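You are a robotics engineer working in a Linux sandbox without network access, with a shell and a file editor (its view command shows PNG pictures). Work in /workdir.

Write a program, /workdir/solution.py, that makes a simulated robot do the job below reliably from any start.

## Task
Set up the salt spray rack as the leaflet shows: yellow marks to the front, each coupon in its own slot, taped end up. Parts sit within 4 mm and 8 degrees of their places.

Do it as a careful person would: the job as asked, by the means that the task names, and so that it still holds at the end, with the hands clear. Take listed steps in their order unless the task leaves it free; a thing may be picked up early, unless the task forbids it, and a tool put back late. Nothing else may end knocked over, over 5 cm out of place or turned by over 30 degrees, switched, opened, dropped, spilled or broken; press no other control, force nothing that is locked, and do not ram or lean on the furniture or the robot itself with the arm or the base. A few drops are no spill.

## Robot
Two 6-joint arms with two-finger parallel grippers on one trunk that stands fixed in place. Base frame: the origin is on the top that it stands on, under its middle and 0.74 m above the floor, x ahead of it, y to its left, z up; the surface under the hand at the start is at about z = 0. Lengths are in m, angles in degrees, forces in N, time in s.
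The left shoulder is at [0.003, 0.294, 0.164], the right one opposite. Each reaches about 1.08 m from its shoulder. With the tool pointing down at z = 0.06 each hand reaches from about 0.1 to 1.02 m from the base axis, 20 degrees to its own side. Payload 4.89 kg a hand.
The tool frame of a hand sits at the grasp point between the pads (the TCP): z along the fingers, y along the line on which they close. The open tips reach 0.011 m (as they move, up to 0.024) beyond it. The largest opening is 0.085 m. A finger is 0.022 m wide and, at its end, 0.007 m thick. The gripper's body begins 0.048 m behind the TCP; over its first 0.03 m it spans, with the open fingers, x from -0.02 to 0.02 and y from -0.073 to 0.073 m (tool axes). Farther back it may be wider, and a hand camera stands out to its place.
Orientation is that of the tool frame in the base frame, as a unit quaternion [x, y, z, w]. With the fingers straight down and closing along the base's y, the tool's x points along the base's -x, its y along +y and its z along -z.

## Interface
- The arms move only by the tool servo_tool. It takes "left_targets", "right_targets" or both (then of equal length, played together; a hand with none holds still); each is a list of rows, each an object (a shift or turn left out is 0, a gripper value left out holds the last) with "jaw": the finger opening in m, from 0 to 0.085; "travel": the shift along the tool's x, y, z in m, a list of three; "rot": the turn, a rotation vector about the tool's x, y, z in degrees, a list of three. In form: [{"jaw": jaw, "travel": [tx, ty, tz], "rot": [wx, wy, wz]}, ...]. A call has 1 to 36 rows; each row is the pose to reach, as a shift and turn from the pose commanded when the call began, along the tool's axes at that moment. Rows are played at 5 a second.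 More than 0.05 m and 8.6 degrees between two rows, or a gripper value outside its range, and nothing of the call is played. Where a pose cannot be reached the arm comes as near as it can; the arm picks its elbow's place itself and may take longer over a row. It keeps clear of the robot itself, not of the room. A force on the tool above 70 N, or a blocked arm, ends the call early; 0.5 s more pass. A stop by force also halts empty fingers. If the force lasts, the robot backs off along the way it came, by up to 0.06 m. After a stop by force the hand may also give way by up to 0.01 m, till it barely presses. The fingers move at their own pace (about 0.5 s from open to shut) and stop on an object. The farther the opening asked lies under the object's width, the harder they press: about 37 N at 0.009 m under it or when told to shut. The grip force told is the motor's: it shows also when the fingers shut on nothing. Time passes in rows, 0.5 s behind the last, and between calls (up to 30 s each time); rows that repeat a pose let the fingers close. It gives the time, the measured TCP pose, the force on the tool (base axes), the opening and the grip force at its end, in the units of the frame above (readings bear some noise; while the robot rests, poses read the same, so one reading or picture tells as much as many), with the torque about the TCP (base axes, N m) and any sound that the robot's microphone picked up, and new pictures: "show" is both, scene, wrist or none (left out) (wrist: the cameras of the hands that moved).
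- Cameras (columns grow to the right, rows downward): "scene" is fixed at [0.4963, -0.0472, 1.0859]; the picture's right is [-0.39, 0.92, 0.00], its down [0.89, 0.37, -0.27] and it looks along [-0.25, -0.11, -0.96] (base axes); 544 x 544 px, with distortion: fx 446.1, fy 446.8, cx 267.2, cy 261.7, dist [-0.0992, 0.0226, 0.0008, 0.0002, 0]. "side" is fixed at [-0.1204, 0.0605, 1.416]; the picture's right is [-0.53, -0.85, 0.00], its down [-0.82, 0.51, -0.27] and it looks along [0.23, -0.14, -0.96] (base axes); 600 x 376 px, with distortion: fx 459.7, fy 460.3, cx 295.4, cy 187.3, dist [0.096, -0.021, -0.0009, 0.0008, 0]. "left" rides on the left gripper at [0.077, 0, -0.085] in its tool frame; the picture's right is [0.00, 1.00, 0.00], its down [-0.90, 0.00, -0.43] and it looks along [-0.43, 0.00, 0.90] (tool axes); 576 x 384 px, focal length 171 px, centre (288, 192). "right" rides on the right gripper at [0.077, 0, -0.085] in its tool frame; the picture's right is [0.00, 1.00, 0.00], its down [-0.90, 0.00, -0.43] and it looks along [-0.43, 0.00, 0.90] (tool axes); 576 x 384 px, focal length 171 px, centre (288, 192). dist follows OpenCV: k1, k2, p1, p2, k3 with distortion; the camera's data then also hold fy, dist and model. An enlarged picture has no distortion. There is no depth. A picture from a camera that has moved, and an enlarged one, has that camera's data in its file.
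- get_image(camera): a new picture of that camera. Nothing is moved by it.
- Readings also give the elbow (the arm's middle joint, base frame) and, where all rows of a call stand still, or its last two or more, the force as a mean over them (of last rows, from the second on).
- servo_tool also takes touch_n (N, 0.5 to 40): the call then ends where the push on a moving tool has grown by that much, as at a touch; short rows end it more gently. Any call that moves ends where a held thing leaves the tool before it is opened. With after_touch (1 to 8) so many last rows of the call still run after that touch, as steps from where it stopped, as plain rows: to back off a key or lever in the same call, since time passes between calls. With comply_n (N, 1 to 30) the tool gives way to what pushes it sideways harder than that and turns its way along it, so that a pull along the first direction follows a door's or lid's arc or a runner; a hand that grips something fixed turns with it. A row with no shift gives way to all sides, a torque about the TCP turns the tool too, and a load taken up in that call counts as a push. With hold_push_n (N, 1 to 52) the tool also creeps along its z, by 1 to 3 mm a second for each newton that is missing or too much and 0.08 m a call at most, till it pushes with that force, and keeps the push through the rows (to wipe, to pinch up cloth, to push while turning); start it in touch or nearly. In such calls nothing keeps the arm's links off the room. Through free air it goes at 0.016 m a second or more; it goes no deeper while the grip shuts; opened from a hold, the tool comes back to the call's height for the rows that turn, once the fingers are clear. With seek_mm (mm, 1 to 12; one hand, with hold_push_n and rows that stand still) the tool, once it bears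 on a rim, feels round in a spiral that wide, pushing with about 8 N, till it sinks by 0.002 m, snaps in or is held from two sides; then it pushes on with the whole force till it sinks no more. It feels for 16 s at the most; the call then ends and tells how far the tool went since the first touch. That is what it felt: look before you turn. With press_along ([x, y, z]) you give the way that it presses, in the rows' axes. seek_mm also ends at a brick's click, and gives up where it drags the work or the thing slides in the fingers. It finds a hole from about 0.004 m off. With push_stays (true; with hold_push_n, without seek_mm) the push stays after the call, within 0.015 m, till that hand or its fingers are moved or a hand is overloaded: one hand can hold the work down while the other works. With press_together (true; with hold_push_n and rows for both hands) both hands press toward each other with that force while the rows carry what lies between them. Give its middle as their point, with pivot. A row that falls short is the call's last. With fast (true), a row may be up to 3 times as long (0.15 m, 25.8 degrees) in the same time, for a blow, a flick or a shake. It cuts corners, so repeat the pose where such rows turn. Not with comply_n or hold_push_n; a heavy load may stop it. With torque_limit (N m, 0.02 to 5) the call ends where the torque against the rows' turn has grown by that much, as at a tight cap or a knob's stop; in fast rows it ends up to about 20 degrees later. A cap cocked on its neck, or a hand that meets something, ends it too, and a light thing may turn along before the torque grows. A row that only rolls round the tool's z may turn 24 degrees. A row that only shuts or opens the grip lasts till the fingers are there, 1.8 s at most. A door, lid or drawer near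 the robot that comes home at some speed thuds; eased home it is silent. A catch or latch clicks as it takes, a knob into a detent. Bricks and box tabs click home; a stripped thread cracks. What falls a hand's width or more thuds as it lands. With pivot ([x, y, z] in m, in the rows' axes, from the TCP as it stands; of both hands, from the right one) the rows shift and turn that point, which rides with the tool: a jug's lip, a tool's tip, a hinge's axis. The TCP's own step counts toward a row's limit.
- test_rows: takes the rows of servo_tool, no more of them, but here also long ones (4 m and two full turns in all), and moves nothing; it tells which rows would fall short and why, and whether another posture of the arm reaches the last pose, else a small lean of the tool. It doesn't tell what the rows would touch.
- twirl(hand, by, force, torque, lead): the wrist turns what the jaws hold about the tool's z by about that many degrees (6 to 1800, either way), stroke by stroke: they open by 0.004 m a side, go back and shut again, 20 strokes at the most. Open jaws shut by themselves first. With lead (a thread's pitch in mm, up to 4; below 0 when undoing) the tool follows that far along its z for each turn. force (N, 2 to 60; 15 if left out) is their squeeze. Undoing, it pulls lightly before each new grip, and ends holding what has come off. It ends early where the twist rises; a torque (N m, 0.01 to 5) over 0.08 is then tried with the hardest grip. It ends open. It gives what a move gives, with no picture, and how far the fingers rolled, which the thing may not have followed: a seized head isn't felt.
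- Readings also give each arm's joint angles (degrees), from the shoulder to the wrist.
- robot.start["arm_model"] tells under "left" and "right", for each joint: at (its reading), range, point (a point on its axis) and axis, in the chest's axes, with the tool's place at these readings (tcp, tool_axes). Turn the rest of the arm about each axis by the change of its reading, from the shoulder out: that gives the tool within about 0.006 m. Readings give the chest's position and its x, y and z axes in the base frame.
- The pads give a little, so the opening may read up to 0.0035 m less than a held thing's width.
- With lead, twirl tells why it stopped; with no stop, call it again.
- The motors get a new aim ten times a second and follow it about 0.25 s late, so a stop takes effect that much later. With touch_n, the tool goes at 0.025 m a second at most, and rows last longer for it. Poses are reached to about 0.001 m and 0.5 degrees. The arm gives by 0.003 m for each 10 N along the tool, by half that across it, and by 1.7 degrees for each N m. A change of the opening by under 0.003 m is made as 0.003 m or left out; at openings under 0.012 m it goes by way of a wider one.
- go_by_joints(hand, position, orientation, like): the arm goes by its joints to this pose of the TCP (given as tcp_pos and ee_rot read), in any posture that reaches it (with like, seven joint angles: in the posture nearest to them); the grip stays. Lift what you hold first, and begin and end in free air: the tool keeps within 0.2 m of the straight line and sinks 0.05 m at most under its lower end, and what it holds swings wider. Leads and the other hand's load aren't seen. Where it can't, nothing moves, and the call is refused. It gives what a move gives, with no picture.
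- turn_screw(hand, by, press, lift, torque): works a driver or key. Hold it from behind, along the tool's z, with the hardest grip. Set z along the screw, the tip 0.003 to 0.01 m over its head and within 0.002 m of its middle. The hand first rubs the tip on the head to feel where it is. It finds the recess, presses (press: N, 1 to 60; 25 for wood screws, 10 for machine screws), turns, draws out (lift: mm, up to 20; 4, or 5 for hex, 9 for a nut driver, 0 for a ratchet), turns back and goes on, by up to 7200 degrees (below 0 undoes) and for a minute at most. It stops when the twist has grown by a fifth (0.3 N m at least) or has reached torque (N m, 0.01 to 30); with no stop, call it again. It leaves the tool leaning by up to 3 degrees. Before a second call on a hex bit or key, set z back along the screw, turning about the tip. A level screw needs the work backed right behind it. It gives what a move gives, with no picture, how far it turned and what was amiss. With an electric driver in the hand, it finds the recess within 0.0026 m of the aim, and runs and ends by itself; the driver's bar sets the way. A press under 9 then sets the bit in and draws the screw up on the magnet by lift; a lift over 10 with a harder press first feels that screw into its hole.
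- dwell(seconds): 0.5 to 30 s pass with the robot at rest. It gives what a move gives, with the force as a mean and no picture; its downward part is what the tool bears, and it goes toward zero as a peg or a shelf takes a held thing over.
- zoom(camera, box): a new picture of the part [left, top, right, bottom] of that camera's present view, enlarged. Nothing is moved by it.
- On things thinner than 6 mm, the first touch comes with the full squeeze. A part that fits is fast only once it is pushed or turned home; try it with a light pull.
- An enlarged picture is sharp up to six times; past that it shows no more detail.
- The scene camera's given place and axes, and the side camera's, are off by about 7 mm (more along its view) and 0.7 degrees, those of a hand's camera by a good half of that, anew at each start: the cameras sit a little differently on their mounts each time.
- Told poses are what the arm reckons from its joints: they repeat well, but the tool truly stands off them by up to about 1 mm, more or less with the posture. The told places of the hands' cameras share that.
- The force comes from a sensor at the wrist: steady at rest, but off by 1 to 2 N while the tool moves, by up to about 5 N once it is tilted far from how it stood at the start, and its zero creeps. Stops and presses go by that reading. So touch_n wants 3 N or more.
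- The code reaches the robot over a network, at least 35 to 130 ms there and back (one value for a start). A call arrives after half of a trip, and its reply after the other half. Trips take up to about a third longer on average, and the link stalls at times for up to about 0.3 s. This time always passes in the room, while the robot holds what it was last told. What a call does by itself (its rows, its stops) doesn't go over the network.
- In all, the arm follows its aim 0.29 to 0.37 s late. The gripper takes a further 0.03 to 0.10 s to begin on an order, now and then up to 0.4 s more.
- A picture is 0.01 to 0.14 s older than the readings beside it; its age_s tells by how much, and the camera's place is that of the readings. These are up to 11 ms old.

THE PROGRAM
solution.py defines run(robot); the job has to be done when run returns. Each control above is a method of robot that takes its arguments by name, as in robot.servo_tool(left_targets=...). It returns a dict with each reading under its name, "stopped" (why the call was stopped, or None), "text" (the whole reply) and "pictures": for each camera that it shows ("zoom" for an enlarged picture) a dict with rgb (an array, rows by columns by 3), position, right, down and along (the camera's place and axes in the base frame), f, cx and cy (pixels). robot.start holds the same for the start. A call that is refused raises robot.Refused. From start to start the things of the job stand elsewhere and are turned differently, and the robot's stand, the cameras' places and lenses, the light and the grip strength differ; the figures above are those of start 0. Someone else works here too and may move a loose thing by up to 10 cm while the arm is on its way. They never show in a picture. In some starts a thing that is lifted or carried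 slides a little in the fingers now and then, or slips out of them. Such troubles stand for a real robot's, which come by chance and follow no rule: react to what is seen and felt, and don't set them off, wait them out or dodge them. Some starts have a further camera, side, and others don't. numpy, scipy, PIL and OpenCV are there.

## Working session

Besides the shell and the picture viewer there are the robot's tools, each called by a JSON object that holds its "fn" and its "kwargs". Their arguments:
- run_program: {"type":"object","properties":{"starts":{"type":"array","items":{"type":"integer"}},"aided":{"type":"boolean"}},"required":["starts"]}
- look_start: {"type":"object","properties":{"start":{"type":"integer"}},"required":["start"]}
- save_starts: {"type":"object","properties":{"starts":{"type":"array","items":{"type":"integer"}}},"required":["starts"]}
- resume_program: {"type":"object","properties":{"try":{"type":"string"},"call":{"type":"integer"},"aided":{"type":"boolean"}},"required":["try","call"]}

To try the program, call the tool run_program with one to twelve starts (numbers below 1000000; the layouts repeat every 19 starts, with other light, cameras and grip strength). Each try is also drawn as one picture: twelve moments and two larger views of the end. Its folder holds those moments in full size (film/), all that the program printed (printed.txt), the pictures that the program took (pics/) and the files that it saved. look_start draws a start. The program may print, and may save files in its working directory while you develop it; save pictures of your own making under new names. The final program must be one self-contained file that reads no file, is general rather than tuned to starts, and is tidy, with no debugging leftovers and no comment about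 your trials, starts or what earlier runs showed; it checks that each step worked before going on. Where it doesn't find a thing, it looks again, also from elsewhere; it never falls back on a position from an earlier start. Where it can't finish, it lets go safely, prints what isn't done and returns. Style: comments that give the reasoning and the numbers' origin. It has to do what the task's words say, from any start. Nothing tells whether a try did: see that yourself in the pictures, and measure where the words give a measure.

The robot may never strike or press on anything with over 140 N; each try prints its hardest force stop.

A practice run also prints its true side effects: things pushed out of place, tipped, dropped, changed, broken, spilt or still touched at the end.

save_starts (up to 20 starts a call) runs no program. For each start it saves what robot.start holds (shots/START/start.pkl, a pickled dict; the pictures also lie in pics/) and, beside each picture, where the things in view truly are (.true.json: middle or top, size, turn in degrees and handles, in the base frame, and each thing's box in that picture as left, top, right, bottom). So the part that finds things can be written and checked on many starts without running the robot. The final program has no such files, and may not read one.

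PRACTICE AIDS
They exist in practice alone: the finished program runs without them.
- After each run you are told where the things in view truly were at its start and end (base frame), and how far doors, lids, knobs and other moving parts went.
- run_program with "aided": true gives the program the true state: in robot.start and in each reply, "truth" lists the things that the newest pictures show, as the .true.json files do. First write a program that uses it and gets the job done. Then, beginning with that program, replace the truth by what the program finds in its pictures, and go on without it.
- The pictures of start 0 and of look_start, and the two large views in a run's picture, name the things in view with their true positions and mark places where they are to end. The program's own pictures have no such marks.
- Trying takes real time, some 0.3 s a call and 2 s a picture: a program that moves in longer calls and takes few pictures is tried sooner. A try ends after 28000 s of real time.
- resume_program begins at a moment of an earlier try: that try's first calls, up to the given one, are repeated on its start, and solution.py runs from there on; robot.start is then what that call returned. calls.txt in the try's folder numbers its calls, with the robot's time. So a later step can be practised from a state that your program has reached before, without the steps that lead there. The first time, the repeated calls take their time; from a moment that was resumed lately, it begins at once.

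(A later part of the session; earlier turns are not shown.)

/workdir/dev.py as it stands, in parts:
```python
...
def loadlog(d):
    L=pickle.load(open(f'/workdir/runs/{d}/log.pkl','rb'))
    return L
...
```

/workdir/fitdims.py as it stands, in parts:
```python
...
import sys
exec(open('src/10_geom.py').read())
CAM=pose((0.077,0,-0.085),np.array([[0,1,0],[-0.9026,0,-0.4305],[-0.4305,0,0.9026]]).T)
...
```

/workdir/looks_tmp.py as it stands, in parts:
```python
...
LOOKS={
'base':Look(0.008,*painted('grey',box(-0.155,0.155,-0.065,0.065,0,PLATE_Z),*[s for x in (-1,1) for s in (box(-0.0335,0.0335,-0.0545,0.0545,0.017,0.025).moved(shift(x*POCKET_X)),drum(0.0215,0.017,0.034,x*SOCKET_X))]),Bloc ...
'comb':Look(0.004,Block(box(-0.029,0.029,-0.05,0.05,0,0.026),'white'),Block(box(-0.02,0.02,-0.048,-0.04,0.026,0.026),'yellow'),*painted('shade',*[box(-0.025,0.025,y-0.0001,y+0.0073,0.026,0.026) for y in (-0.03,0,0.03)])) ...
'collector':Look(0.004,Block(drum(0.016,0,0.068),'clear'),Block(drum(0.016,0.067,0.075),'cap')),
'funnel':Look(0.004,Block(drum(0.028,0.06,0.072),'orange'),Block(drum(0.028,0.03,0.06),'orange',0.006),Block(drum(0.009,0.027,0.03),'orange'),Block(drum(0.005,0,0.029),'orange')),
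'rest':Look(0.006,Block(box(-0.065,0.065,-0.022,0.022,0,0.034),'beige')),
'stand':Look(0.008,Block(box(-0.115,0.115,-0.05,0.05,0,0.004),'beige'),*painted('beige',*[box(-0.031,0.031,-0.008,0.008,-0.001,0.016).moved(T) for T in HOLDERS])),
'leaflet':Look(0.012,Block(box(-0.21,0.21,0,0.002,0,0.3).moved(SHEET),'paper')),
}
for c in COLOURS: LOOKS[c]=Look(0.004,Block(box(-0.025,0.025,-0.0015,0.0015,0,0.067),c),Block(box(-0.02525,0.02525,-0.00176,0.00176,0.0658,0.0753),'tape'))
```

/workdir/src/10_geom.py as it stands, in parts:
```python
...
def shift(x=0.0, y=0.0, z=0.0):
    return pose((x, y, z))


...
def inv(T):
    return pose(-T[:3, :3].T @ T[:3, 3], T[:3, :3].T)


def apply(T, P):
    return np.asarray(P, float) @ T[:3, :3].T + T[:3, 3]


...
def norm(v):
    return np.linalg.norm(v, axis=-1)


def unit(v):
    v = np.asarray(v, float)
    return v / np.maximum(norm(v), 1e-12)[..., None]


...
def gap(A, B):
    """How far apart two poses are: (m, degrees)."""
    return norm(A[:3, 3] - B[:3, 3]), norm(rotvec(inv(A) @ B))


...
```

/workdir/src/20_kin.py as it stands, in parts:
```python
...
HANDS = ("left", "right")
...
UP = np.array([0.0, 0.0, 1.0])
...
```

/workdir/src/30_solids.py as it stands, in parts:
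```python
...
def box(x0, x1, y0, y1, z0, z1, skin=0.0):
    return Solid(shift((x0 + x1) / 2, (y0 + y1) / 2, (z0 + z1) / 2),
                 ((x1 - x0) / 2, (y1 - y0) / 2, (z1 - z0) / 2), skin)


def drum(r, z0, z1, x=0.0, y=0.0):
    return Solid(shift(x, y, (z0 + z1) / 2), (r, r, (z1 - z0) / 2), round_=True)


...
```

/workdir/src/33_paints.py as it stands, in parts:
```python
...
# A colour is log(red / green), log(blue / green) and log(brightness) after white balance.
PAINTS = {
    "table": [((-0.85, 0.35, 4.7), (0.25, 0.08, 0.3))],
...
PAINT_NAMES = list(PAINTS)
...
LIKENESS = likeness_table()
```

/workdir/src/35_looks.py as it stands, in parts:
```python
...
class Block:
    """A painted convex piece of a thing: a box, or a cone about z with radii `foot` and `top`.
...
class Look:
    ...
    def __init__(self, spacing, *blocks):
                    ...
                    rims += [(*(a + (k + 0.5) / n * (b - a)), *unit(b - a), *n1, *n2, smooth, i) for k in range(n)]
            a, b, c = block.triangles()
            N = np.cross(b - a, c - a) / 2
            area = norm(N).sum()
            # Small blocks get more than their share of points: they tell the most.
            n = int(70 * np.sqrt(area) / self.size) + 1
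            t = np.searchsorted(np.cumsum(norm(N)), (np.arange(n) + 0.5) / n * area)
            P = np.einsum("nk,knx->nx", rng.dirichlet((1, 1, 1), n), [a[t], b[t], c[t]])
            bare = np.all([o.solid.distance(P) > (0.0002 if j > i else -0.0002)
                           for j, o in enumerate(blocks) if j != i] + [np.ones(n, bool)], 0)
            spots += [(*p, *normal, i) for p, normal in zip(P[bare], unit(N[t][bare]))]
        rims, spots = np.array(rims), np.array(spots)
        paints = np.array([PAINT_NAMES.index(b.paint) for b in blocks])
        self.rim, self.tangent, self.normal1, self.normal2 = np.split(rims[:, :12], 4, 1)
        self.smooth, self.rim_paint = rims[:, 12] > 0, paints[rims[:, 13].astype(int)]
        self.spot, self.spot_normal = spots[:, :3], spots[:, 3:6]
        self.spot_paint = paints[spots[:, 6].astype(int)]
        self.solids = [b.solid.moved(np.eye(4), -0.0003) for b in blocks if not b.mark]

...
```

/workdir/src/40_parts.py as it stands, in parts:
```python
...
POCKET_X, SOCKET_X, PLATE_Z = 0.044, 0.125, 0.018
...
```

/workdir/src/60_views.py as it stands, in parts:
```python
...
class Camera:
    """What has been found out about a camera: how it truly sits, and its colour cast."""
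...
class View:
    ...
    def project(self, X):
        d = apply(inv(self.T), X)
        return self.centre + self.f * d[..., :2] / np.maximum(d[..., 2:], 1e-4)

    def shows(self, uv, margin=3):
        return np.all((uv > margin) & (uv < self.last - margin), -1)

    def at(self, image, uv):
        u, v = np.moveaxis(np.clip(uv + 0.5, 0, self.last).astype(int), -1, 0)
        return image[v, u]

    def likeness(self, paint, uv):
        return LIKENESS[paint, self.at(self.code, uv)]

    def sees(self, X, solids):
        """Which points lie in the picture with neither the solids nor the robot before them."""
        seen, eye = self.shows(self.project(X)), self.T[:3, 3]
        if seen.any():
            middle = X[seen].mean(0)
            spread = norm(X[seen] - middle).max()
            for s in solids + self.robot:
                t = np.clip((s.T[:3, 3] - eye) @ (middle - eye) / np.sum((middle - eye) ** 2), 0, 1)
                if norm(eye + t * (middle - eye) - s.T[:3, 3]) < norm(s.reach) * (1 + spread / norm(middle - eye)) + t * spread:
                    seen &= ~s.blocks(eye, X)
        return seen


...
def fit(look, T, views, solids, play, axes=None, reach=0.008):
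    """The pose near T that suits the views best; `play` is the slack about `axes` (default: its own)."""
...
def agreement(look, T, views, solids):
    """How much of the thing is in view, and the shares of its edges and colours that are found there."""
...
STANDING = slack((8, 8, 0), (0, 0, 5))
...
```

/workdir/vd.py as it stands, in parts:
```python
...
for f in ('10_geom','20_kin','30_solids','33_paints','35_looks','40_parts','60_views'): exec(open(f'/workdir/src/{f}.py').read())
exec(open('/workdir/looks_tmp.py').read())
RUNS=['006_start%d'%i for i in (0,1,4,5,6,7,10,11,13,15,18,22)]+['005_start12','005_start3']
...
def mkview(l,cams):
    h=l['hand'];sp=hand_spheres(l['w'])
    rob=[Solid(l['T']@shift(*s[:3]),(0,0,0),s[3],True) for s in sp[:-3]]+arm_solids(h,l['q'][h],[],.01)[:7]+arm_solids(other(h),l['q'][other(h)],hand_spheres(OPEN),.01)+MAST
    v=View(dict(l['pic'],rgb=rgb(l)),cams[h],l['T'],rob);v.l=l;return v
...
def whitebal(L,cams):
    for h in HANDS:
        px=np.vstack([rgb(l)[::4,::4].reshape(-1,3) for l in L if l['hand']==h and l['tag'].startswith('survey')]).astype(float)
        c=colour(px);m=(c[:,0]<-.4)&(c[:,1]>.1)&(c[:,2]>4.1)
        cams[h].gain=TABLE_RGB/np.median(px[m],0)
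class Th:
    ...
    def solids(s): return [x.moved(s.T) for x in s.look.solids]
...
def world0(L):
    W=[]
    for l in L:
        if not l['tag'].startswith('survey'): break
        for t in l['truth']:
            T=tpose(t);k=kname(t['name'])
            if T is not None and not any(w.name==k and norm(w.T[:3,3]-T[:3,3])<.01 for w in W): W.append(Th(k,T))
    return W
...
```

```bash
cd /workdir && python3 - <<'EOF'
s=open('src/33_paints.py').read()
a=s.index('PAINTS = {');b=s.index('PAINT_NAMES')
s=s[:a]+'''# Each paint is a few clusters (middle, spread) measured in pictures: its own colour,
# and that of faces which mirror the blue table.
PAINTS = {
    "table": [((-0.76, 0.34, 4.7), (0.11, 0.045, 0.3)), ((-0.53, 0.29, 4.95), (0.07, 0.035, 0.2))],
    "grey": [((-0.07, 0.03, 4.6), (0.045, 0.04, 0.35))],
    "white": [((-0.04, -0.02, 5.0), (0.045, 0.04, 0.25)), ((-0.18, 0.12, 4.7), (0.06, 0.05, 0.23))],
    "shade": [((-0.04, -0.03, 4.2), (0.045, 0.04, 0.45))],
    "beige": [((0.03, -0.17, 4.5), (0.045, 0.05, 0.38))],
    "tape": [((-0.01, -0.15, 4.9), (0.045, 0.045, 0.25)), ((-0.07, -0.08, 4.65), (0.05, 0.045, 0.2))],
    "yellow": [((0.14, -0.8, 4.75), (0.06, 0.2, 0.22))],
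    "orange": [((0.63, -0.83, 3.95), (0.1, 0.18, 0.36)), ((0.35, -0.3, 4.3), (0.09, 0.12, 0.3))],
    "cap": [((0.73, -0.18, 4.0), (0.14, 0.09, 0.36))],
    "clear": [((-0.42, 0.24, 4.83), (0.08, 0.045, 0.2)), ((-0.2, 0.11, 4.83), (0.08, 0.05, 0.25))],
    "red": [((0.7, -0.1, 3.95), (0.15, 0.12, 0.3))],
    "purple": [((0.16, 0.6, 4.1), (0.08, 0.13, 0.3))],
    "black": [((-0.27, 0.19, 3.6), (0.1, 0.07, 0.2)), ((-0.04, -0.04, 3.6), (0.06, 0.08, 0.2))],
    "nickel": [((-0.3, 0.19, 4.5), (0.1, 0.06, 0.2)), ((-0.02, -0.07, 4.6), (0.05, 0.06, 0.25))],
    "brass": [((0.21, -0.95, 4.15), (0.06, 0.2, 0.3)), ((-0.1, -0.54, 4.05), (0.09, 0.08, 0.22))],
    "green": [((-0.66, -0.23, 3.95), (0.17, 0.09, 0.3))],
}
'''+s[b:]
open('src/33_paints.py','w').write(s)
s=open('src/35_looks.py').read()
s=s.replace("-0.0003) for b in blocks","-0.0001) for b in blocks")
s=s.replace("        rims, spots = np.array(rims), np.array(spots)\n","        rims, spots = np.array(rims), rng.permutation(spots)\n")
open('src/35_looks.py','w').write(s)
s=open('looks_tmp.py').read()
s=s.replace("box(-0.155,0.155,-0.065,0.065,0,PLATE_Z)","box(-0.1546,0.1546,-0.0646,0.0646,0,0.0172)").replace("box(-0.151,0.151,-0.0625,-0.0585,PLATE_Z,PLATE_Z)","box(-0.1505,0.1505,-0.0634,-0.0576,0.0183,0.0183)")
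s=s.replace("box(-0.0335,0.0335,-0.0545,0.0545,0.017,0.025)","box(-0.0335,0.0335,-0.0545,0.0545,0.016,0.025)").replace("drum(0.0215,0.017,","drum(0.0215,0.016,")
s=s.replace("-0.048,-0.04,0.026,0.026","-0.048,-0.04,0.0263,0.0263").replace("box(-0.025,0.025,y-0.0001,y+0.0073","box(-0.0256,0.0256,y,y+0.0073")
s=s.replace("drum(0.016,0,0.068),'clear'),Block(drum(0.016,0.067,0.075)","drum(0.016,0,0.0674),'clear'),Block(drum(0.0156,0.0673,0.0744)")
s=s.replace("box(-0.031,0.031,-0.008,0.008,-0.001,0.016)","box(-0.0312,0.0312,-0.0073,0.0073,-0.001,0.0158)").replace("'paper'","'white'").replace("0.0658,0.0753","0.066,0.0752")
open('looks_tmp.py','w').write(s)
s=open('src/35_looks.py').read()
s=s.replace("(0.0002 if j > i else -0.0002)","(0.0015 if o.mark else -0.0002)").replace("for j, o in enumerate(blocks) if j != i]","for o in blocks if o is not block]")
open('src/35_looks.py','w').write(s)
s=open('src/60_views.py').read()
s=s.replace('''    def sees(self, X, solids):''','''    def rays(self, uv):
        return apply(self.T, np.insert((uv - self.centre) / self.f, 2, 1, -1)) - self.T[:3, 3]

    def cover(self, X):
        """The pixels inside the outline of the points X."""
        hull = cv2.convexHull(np.clip(self.project(X), -1e4, 1e4).round().astype(np.int32))
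        return cv2.dilate(cv2.fillConvexPoly(np.zeros(self.code.shape, np.uint8), hull, 1), None) > 0

    @cached_property
    def unblocked(self):
        """The pixels in which the robot is not before the table, worked out for every eighth."""
        u, v = np.meshgrid(np.arange(3.5, self.last[0], 8), np.arange(3.5, self.last[1], 8))
        ray, eye = self.rays(np.column_stack([u.ravel(), v.ravel()])), self.T[:3, 3]
        X = eye + ray * (eye[2] / np.maximum(-ray[:, 2:], 0.05))
        seen = (self.sees(X, []) & (ray[:, 2] < -0.05)).reshape(u.shape).astype(np.uint8)
        return cv2.resize(seen, self.code.shape[::-1], interpolation=cv2.INTER_NEAREST) > 0

    def sees(self, X, solids):''')
open('src/60_views.py','w').write(s)
s=open('src/10_geom.py').read()
s="from functools import cached_property\n\n"+s
open('src/10_geom.py','w').write(s)
EOF
cat > src/65_search.py <<'EOF'


# ------------------------------------------------------------------ finding things
TABLE = PAINT_NAMES.index("table")


def table_extent(views):
    """The blue top's near, far, right and left edge. Walls stand on the last three."""
    x, y = np.meshgrid(np.arange(-0.4, 1.1, 0.005), np.arange(-1.2, 1.2, 0.005), indexing="ij")
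    blue = seen = 0
    for view in views:
        uv = view.project(np.stack([x, y, 0 * x], -1))
        clear = view.shows(uv) & view.at(view.unblocked, uv)
        seen, blue = seen + clear, blue + clear * (view.likeness(TABLE, uv) > 0.5)
    top = cv2.morphologyEx((blue > 0.4 * seen).astype(np.uint8), cv2.MORPH_OPEN, np.ones((5, 5)))
    # A row or column belongs to the table if most of what was seen of it is blue.
    limits = []
    for axis, ticks in ((1, x[:, 0]), (0, y[0])):
        on = ticks[top.sum(axis) >= 30]
        limits += [on.min(), on.max()]
    return np.array(limits)


class Clues:
    """What a view holds that neither the table nor the things found so far account for."""

    def __init__(self, view, known, table):
        self.view = view
        near, far, right, left = table
        grid = np.stack(np.meshgrid(np.linspace(near, far, 30), np.linspace(right, left, 30), 0), -1).reshape(-1, 3)
        self.usable = view.unblocked & view.cover(grid[apply(inv(view.T), grid)[:, 2] > 0.02])
        self.new = 1 - LIKENESS[TABLE, view.code]
        for thing in known:
            if not view.shows(view.project(apply(thing.T, thing.look.spot))).any():
                continue
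            if thing.name == "leaflet":  # its drawings show every part
                self.usable &= ~view.cover(apply(thing.T, [*thing.look.corners, (-0.21, 0.097, 0), (0.21, 0.097, 0)]))
                continue
            for block in thing.look.blocks:
                inside = view.cover(apply(thing.T, np.vstack([block.low, block.top])))
                self.new[inside] *= 1 - LIKENESS[PAINT_NAMES.index(block.paint), view.code[inside]]

    def gain(self, look, T, spots):
        """How much of what is new the thing would account for in each of the poses T."""
        view, R = self.view, T[:, :3, :3].transpose(0, 2, 1)
        X = look.spot[:spots] @ R + T[:, None, :3, 3]
        towards = unit(view.T[:3, 3] - T[:, :3, 3] - look.centre @ R)
        facing = np.maximum((R @ towards[..., None])[..., 0] @ look.spot_normal[:spots].T, 0)
        uv = view.project(X)
        fits = view.likeness(look.spot_paint[:spots], uv) * view.at(self.new, uv)
        return np.mean(facing * view.shows(uv) * view.at(self.usable, uv) * (fits - 0.35), 1)


def turns(vectors):
    T = np.tile(np.eye(4), (len(vectors), 1, 1))
    T[:, :3, :3] = Rotation.from_rotvec(vectors).as_matrix()
    return T


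def candidates(look, clues, area, upright, rng):
    """Poses whose colours suit the clues, best first.

    Random poses all over `area` are sifted with ever more points of the thing,
    and the best of them climb on by random steps."""
    def best(T, spots, n):
        gain = sum(c.gain(look, T, spots) for c in clues)
        return T[np.argsort(-gain)[:n]]

    near, far, right, left = area
    n = int(np.clip((far - near) * (left - right) * (5e4 if upright else 3e5), 5000, 1.5e5))
    T = turns(rng.uniform(0, 2 * np.pi, (n, 1)) * UP)
    if not upright:
        T[:, :3, :3] = T[:, :3, :3] @ Rotation.random(n, rng).as_matrix()
        T[::2] = turns(rng.uniform(0, 2 * np.pi, (len(T[::2]), 1)) * UP) @ turns(
            np.pi / 2 * np.array([(0, 0, 0), (1, 0, 0), (-1, 0, 0), (0, 1, 0)]))[rng.integers(4, size=len(T[::2]))]
    T[:, :2, 3] = rng.uniform((near, right), (far, left), (n, 2)) - T[:, :2, :3] @ look.centre
    if not upright:
        T[:, 2, 3] = rng.exponential(0.012, n) - np.min(T[:, 2, :3] @ look.corners[::5].T, 1)
    T = best(best(T, 20, 2000), 120, 60)
    free = np.array([1, 1, 0, 0, 0, 1] if upright else [1] * 6)
    there, back = shift(*look.centre), shift(*-look.centre)
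    for size in np.geomspace(0.5, 0.04, 10):
        step = rng.normal(size=(len(T) * 24, 6)) * free * size * rng.uniform(0.2, 1, (len(T) * 24, 1))
        step[::24] = 0
        step[1::24], step[2::24], step[3::24] = np.pi * np.eye(6)[3:] * free  # end for end
        D = turns(step[:, 3:])
        D[:, :3, 3] = step[:, :3] * look.size * 0.6
        tried = np.repeat(T, 24, 0) @ there @ D @ back
        if not upright:
            tried[:, 2, 3] -= np.min(tried[:, 2, :3] @ look.corners[::5].T + tried[:, 2, 3:], 1).clip(None, 0)
        gain = sum(c.gain(look, tried, 200) for c in clues).reshape(-1, 24)
        order = np.argsort(-gain.max(1))[:max(12, int(0.8 * len(T)))]
        T, gain = tried.reshape(-1, 24, 4, 4)[order, gain.argmax(1)[order]], gain.max(1)[order]
    return T[gain > max(0, 0.5 * gain[0])], gain[0]
EOF
cat > t7.py <<'EOF'
from vd import *
exec(open('src/65_search.py').read())
def job(r):
    L=loadlog(r);cams={h:Camera() for h in HANDS};whitebal(L,cams);W0=world0(L)
    V=[mkview(l,cams) for l in L if l['tag'].startswith('survey')];t0=time.time()
    table=table_extent(V);out=[f'{r} {table}'];W=[];rng=np.random.default_rng(0)
    for n in ('leaflet','base','stand','rest','comb','comb','collector','collector','funnel','funnel'):
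        lk=LOOKS[n];cl=[Clues(v,W,table) for v in V]
        C,g=candidates(lk,cl,table,True,rng);sol=[s for w in W for s in w.solids()];res=[];tried=[]
        for T in C:
            if len(tried)<4 and all(norm(T[:3,3]-o[:3,3])>.01 or (n not in('collector','funnel') and gap(T,o)[1]>10) for o in tried):
                tried.append(T);T=fit(lk,T,V,sol,STANDING,reach=.012);res.append((agreement(lk,T,V,sol),T))
        if not res: out.append(n+' none');continue
        res.sort(key=lambda x:-x[0][1]*x[0][2]);a,T=res[0];W.append(Th(n,T))
        tr=min([w for w in W0 if w.name==n] or [W[-1]],key=lambda w:norm(w.T[:3,3]-T[:3,3]));d=gap(tr.T,T)
        out.append(f'{n} g{g:.2f} {d[0]*1e3:.0f}mm {d[1] if n not in ("collector","funnel") else 0:.0f}d {a[1]:.2f}/{a[2]:.2f}'+(f' ({res[1][0][1]:.2f}/{res[1][0][2]:.2f})' if len(res)>1 else ''))
    print(' | '.join(out),round(time.time()-t0),flush=True)
from multiprocessing import Pool
cv2.setNumThreads(1)
with Pool(2) as p: p.map(job,RUNS,1)
EOF
export OMP_NUM_THREADS=1 OPENBLAS_NUM_THREADS=1; time python3 t7.py
```

```text
006_start0 [-0.13   0.685 -0.775  0.56 ] | leaflet g1.34 5mm 0d 0.58/0.88 | base g2.52 4mm 0d 0.46/0.88 (0.46/0.88) | stand g1.21 5mm 0d 0.39/0.73 (0.39/0.73) | rest g1.11 3mm 180d 0.50/0.72 | comb g1.79 5mm 1d 0.51/0.86 | comb g0.39 3mm 0d 0.59/0.82 | collector g0.60 4mm 0d 0.41/0.68 | collector g0.44 3mm 0d 0.40/0.75 | funnel g1.60 4mm 0d 0.49/0.72 | funnel g0.65 4mm 0d 0.56/0.72 51
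006_start1 [-0.08   0.745 -0.535  0.81 ] | leaflet g1.25 8mm 1d 0.45/0.88 | base g2.06 6mm 1d 0.34/0.83 | stand g0.84 0mm 0d 0.30/0.69 | rest g1.09 11mm 180d 0.39/0.70 | comb g2.70 7mm 0d 0.44/0.85 | comb g2.38 5mm 1d 0.43/0.78 | collector g0.22 9mm 0d 0.33/0.69 (0.37/0.59) | collector g0.21 11mm 0d 0.36/0.61 | funnel g1.80 7mm 0d 0.51/0.80 | funnel g1.38 5mm 0d 0.44/0.71 52
006_start5 [-0.085  0.74  -0.68   0.66 ] | leaflet g1.36 3mm 0d 0.68/0.88 | base g2.88 5mm 0d 0.51/0.87 | stand g1.21 3mm 0d 0.41/0.72 (0.30/0.76) | rest g1.20 4mm 180d 0.55/0.70 | comb g3.07 5mm 1d 0.56/0.87 | comb g2.83 5mm 0d 0.66/0.88 | collector g0.68 5mm 0d 0.60/0.77 (0.59/0.78) | collector g0.67 4mm 0d 0.59/0.78 | funnel g2.09 3mm 0d 0.66/0.81 | funnel g1.94 3mm 0d 0.73/0.80 56
006_start4 [-0.08   0.745 -0.53   0.81 ] | leaflet g1.09 2mm 0d 0.58/0.89 (0.58/0.89) | base g2.39 4mm 0d 0.40/0.82 | stand g0.89 0mm 0d 0.36/0.73 | rest g1.21 2mm 180d 0.47/0.71 | comb g2.60 2mm 0d 0.37/0.79 | comb g2.23 2mm 1d 0.50/0.83 | collector g0.23 3mm 0d 0.35/0.66 (0.29/0.64) | collector g0.18 4mm 0d 0.24/0.62 | funnel g1.81 3mm 0d 0.64/0.77 | funnel g0.22 4mm 0d 0.61/0.67 59
006_start6 [-0.09   0.745 -0.63   0.72 ] | leaflet g1.40 6mm 0d 0.53/0.87 | base g2.66 3mm 0d 0.37/0.84 | stand g1.22 7mm 179d 0.35/0.63 | rest g1.13 5mm 180d 0.37/0.71 | comb g2.29 4mm 1d 0.47/0.77 | comb g1.50 4mm 0d 0.41/0.86 | collector g0.51 7mm 0d 0.38/0.69 | collector g0.30 5mm 0d 0.33/0.66 | funnel g1.44 5mm 0d 0.45/0.72 | funnel g0.59 8mm 0d 0.59/0.62 60
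006_start7 [-0.08   0.74  -0.725  0.615] | leaflet g1.36 4mm 1d 0.42/0.87 | base g2.55 1mm 0d 0.35/0.81 | stand g1.52 3mm 179d 0.37/0.69 (0.34/0.66) | rest g1.08 8mm 180d 0.41/0.65 | comb g2.27 2mm 0d 0.41/0.73 | comb g1.12 1mm 1d 0.45/0.77 | collector g0.39 6mm 0d 0.37/0.72 (0.34/0.65) | collector g0.38 7mm 0d 0.34/0.65 | funnel g1.38 6mm 0d 0.43/0.67 | funnel g1.04 7mm 0d 0.47/0.64 60
006_start11 [-0.075  0.745 -0.72   0.615] | leaflet g1.35 2mm 0d 0.48/0.84 (0.45/0.85) | base g2.74 7mm 1d 0.38/0.84 | stand g1.33 1mm 180d 0.35/0.69 | rest g1.03 8mm 180d 0.41/0.68 (0.41/0.65) | comb g1.72 10mm 0d 0.42/0.79 | comb g1.50 6mm 0d 0.40/0.73 | collector g0.30 8mm 0d 0.34/0.65 (0.31/0.64) | collector g0.30 5mm 0d 0.31/0.64 | funnel g1.78 1mm 0d 0.46/0.70 | funnel g0.63 9mm 0d 0.33/0.53 57
006_start10 [-0.08   0.74  -0.63   0.705] | leaflet g1.36 1mm 0d 0.65/0.88 | base g2.87 2mm 0d 0.48/0.88 | stand g1.17 2mm 0d 0.42/0.69 | rest g0.90 3mm 180d 0.42/0.62 | comb g2.73 4mm 1d 0.46/0.87 (0.42/0.83) | comb g2.73 4mm 1d 0.42/0.83 | collector g0.60 3mm 0d 0.51/0.75 | collector g0.39 3mm 0d 0.40/0.70 | funnel g1.87 4mm 0d 0.60/0.78 (0.54/0.81) | funnel g1.85 5mm 0d 0.54/0.81 60
006_start13 [-0.08   0.74  -0.525  0.8  ] | leaflet g1.17 1mm 0d 0.62/0.86 | base g2.45 3mm 1d 0.38/0.85 | stand g0.94 3mm 0d 0.37/0.70 | rest g1.11 1mm 180d 0.43/0.70 | comb g2.37 2mm 1d 0.47/0.78 | comb g1.81 3mm 1d 0.47/0.82 | collector g0.43 2mm 0d 0.32/0.68 | collector g0.14 3mm 0d 0.38/0.63 (0.15/0.51) | funnel g1.80 1mm 0d 0.51/0.76 | funnel g1.55 3mm 0d 0.53/0.73 52
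006_start15 [-0.085  0.75  -0.675  0.665] | leaflet g1.26 2mm 0d 0.50/0.88 (0.48/0.89) | base g2.69 3mm 0d 0.39/0.86 | stand g1.25 2mm 179d 0.32/0.73 | rest g1.13 3mm 180d 0.42/0.68 | comb g2.90 2mm 0d 0.51/0.85 (0.42/0.83) | comb g2.63 4mm 0d 0.42/0.83 | collector g0.42 3mm 0d 0.50/0.75 | collector g0.23 3mm 0d 0.46/0.66 | funnel g1.70 3mm 0d 0.51/0.74 | funnel g1.67 2mm 0d 0.50/0.71 60
006_start18 [-0.075  0.74  -0.58   0.75 ] | leaflet g1.25 3mm 1d 0.63/0.86 (0.27/0.85) | base g2.74 2mm 0d 0.49/0.86 | stand g0.99 3mm 180d 0.35/0.60 (0.35/0.59) | rest g1.11 3mm 180d 0.48/0.67 | comb g3.19 1mm 0d 0.52/0.87 | comb g2.82 2mm 1d 0.54/0.86 | collector g0.59 3mm 0d 0.46/0.75 | collector g0.55 3mm 0d 0.45/0.76 | funnel g1.93 3mm 0d 0.69/0.76 | funnel g0.95 4mm 0d 0.61/0.59 53
006_start22 [-0.085  0.745 -0.63   0.715] | leaflet g1.33 4mm 0d 0.53/0.87 | base g2.80 5mm 0d 0.42/0.87 | stand g1.24 6mm 180d 0.43/0.80 | rest g1.13 3mm 180d 0.43/0.67 | comb g2.52 4mm 0d 0.44/0.78 | comb g2.19 4mm 0d 0.46/0.79 | collector g0.13 470mm 0d 0.14/0.53 (0.10/0.58) | collector g0.13 4mm 0d 0.33/0.62 (0.11/0.60) | funnel g1.88 5mm 0d 0.47/0.75 | funnel g1.26 4mm 0d 0.44/0.64 57
005_start12 [-0.085  0.74  -0.635  0.705] | leaflet g1.13 2mm 1d 0.49/0.86 (0.46/0.85) | base g2.60 4mm 0d 0.36/0.81 (0.30/0.83) | stand g1.05 7mm 180d 0.34/0.68 | rest g1.18 2mm 180d 0.45/0.74 | comb g2.63 6mm 0d 0.45/0.78 | comb g2.21 1mm 1d 0.39/0.75 | collector g0.47 3mm 0d 0.29/0.65 | collector g0.32 3mm 0d 0.35/0.69 | funnel g1.73 5mm 0d 0.44/0.71 | funnel g1.51 2mm 0d 0.47/0.70 57
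005_start3 [-0.085  0.745 -0.62   0.72 ] | leaflet g1.36 3mm 0d 0.59/0.86 (0.56/0.87) | base g2.86 6mm 1d 0.47/0.88 | stand g1.30 6mm 180d 0.47/0.82 | rest g1.18 5mm 180d 0.47/0.70 | comb g2.84 4mm 0d 0.49/0.83 | comb g2.46 6mm 0d 0.52/0.84 | collector g0.23 5mm 0d 0.37/0.67 (0.36/0.68) | collector g0.24 5mm 0d 0.35/0.69 (0.13/0.53) | funnel g1.92 3mm 0d 0.55/0.77 | funnel g1.40 6mm 0d 0.53/0.74 56
real	6m43.920s
user	10m48.623s
sys	0m25.602s
```

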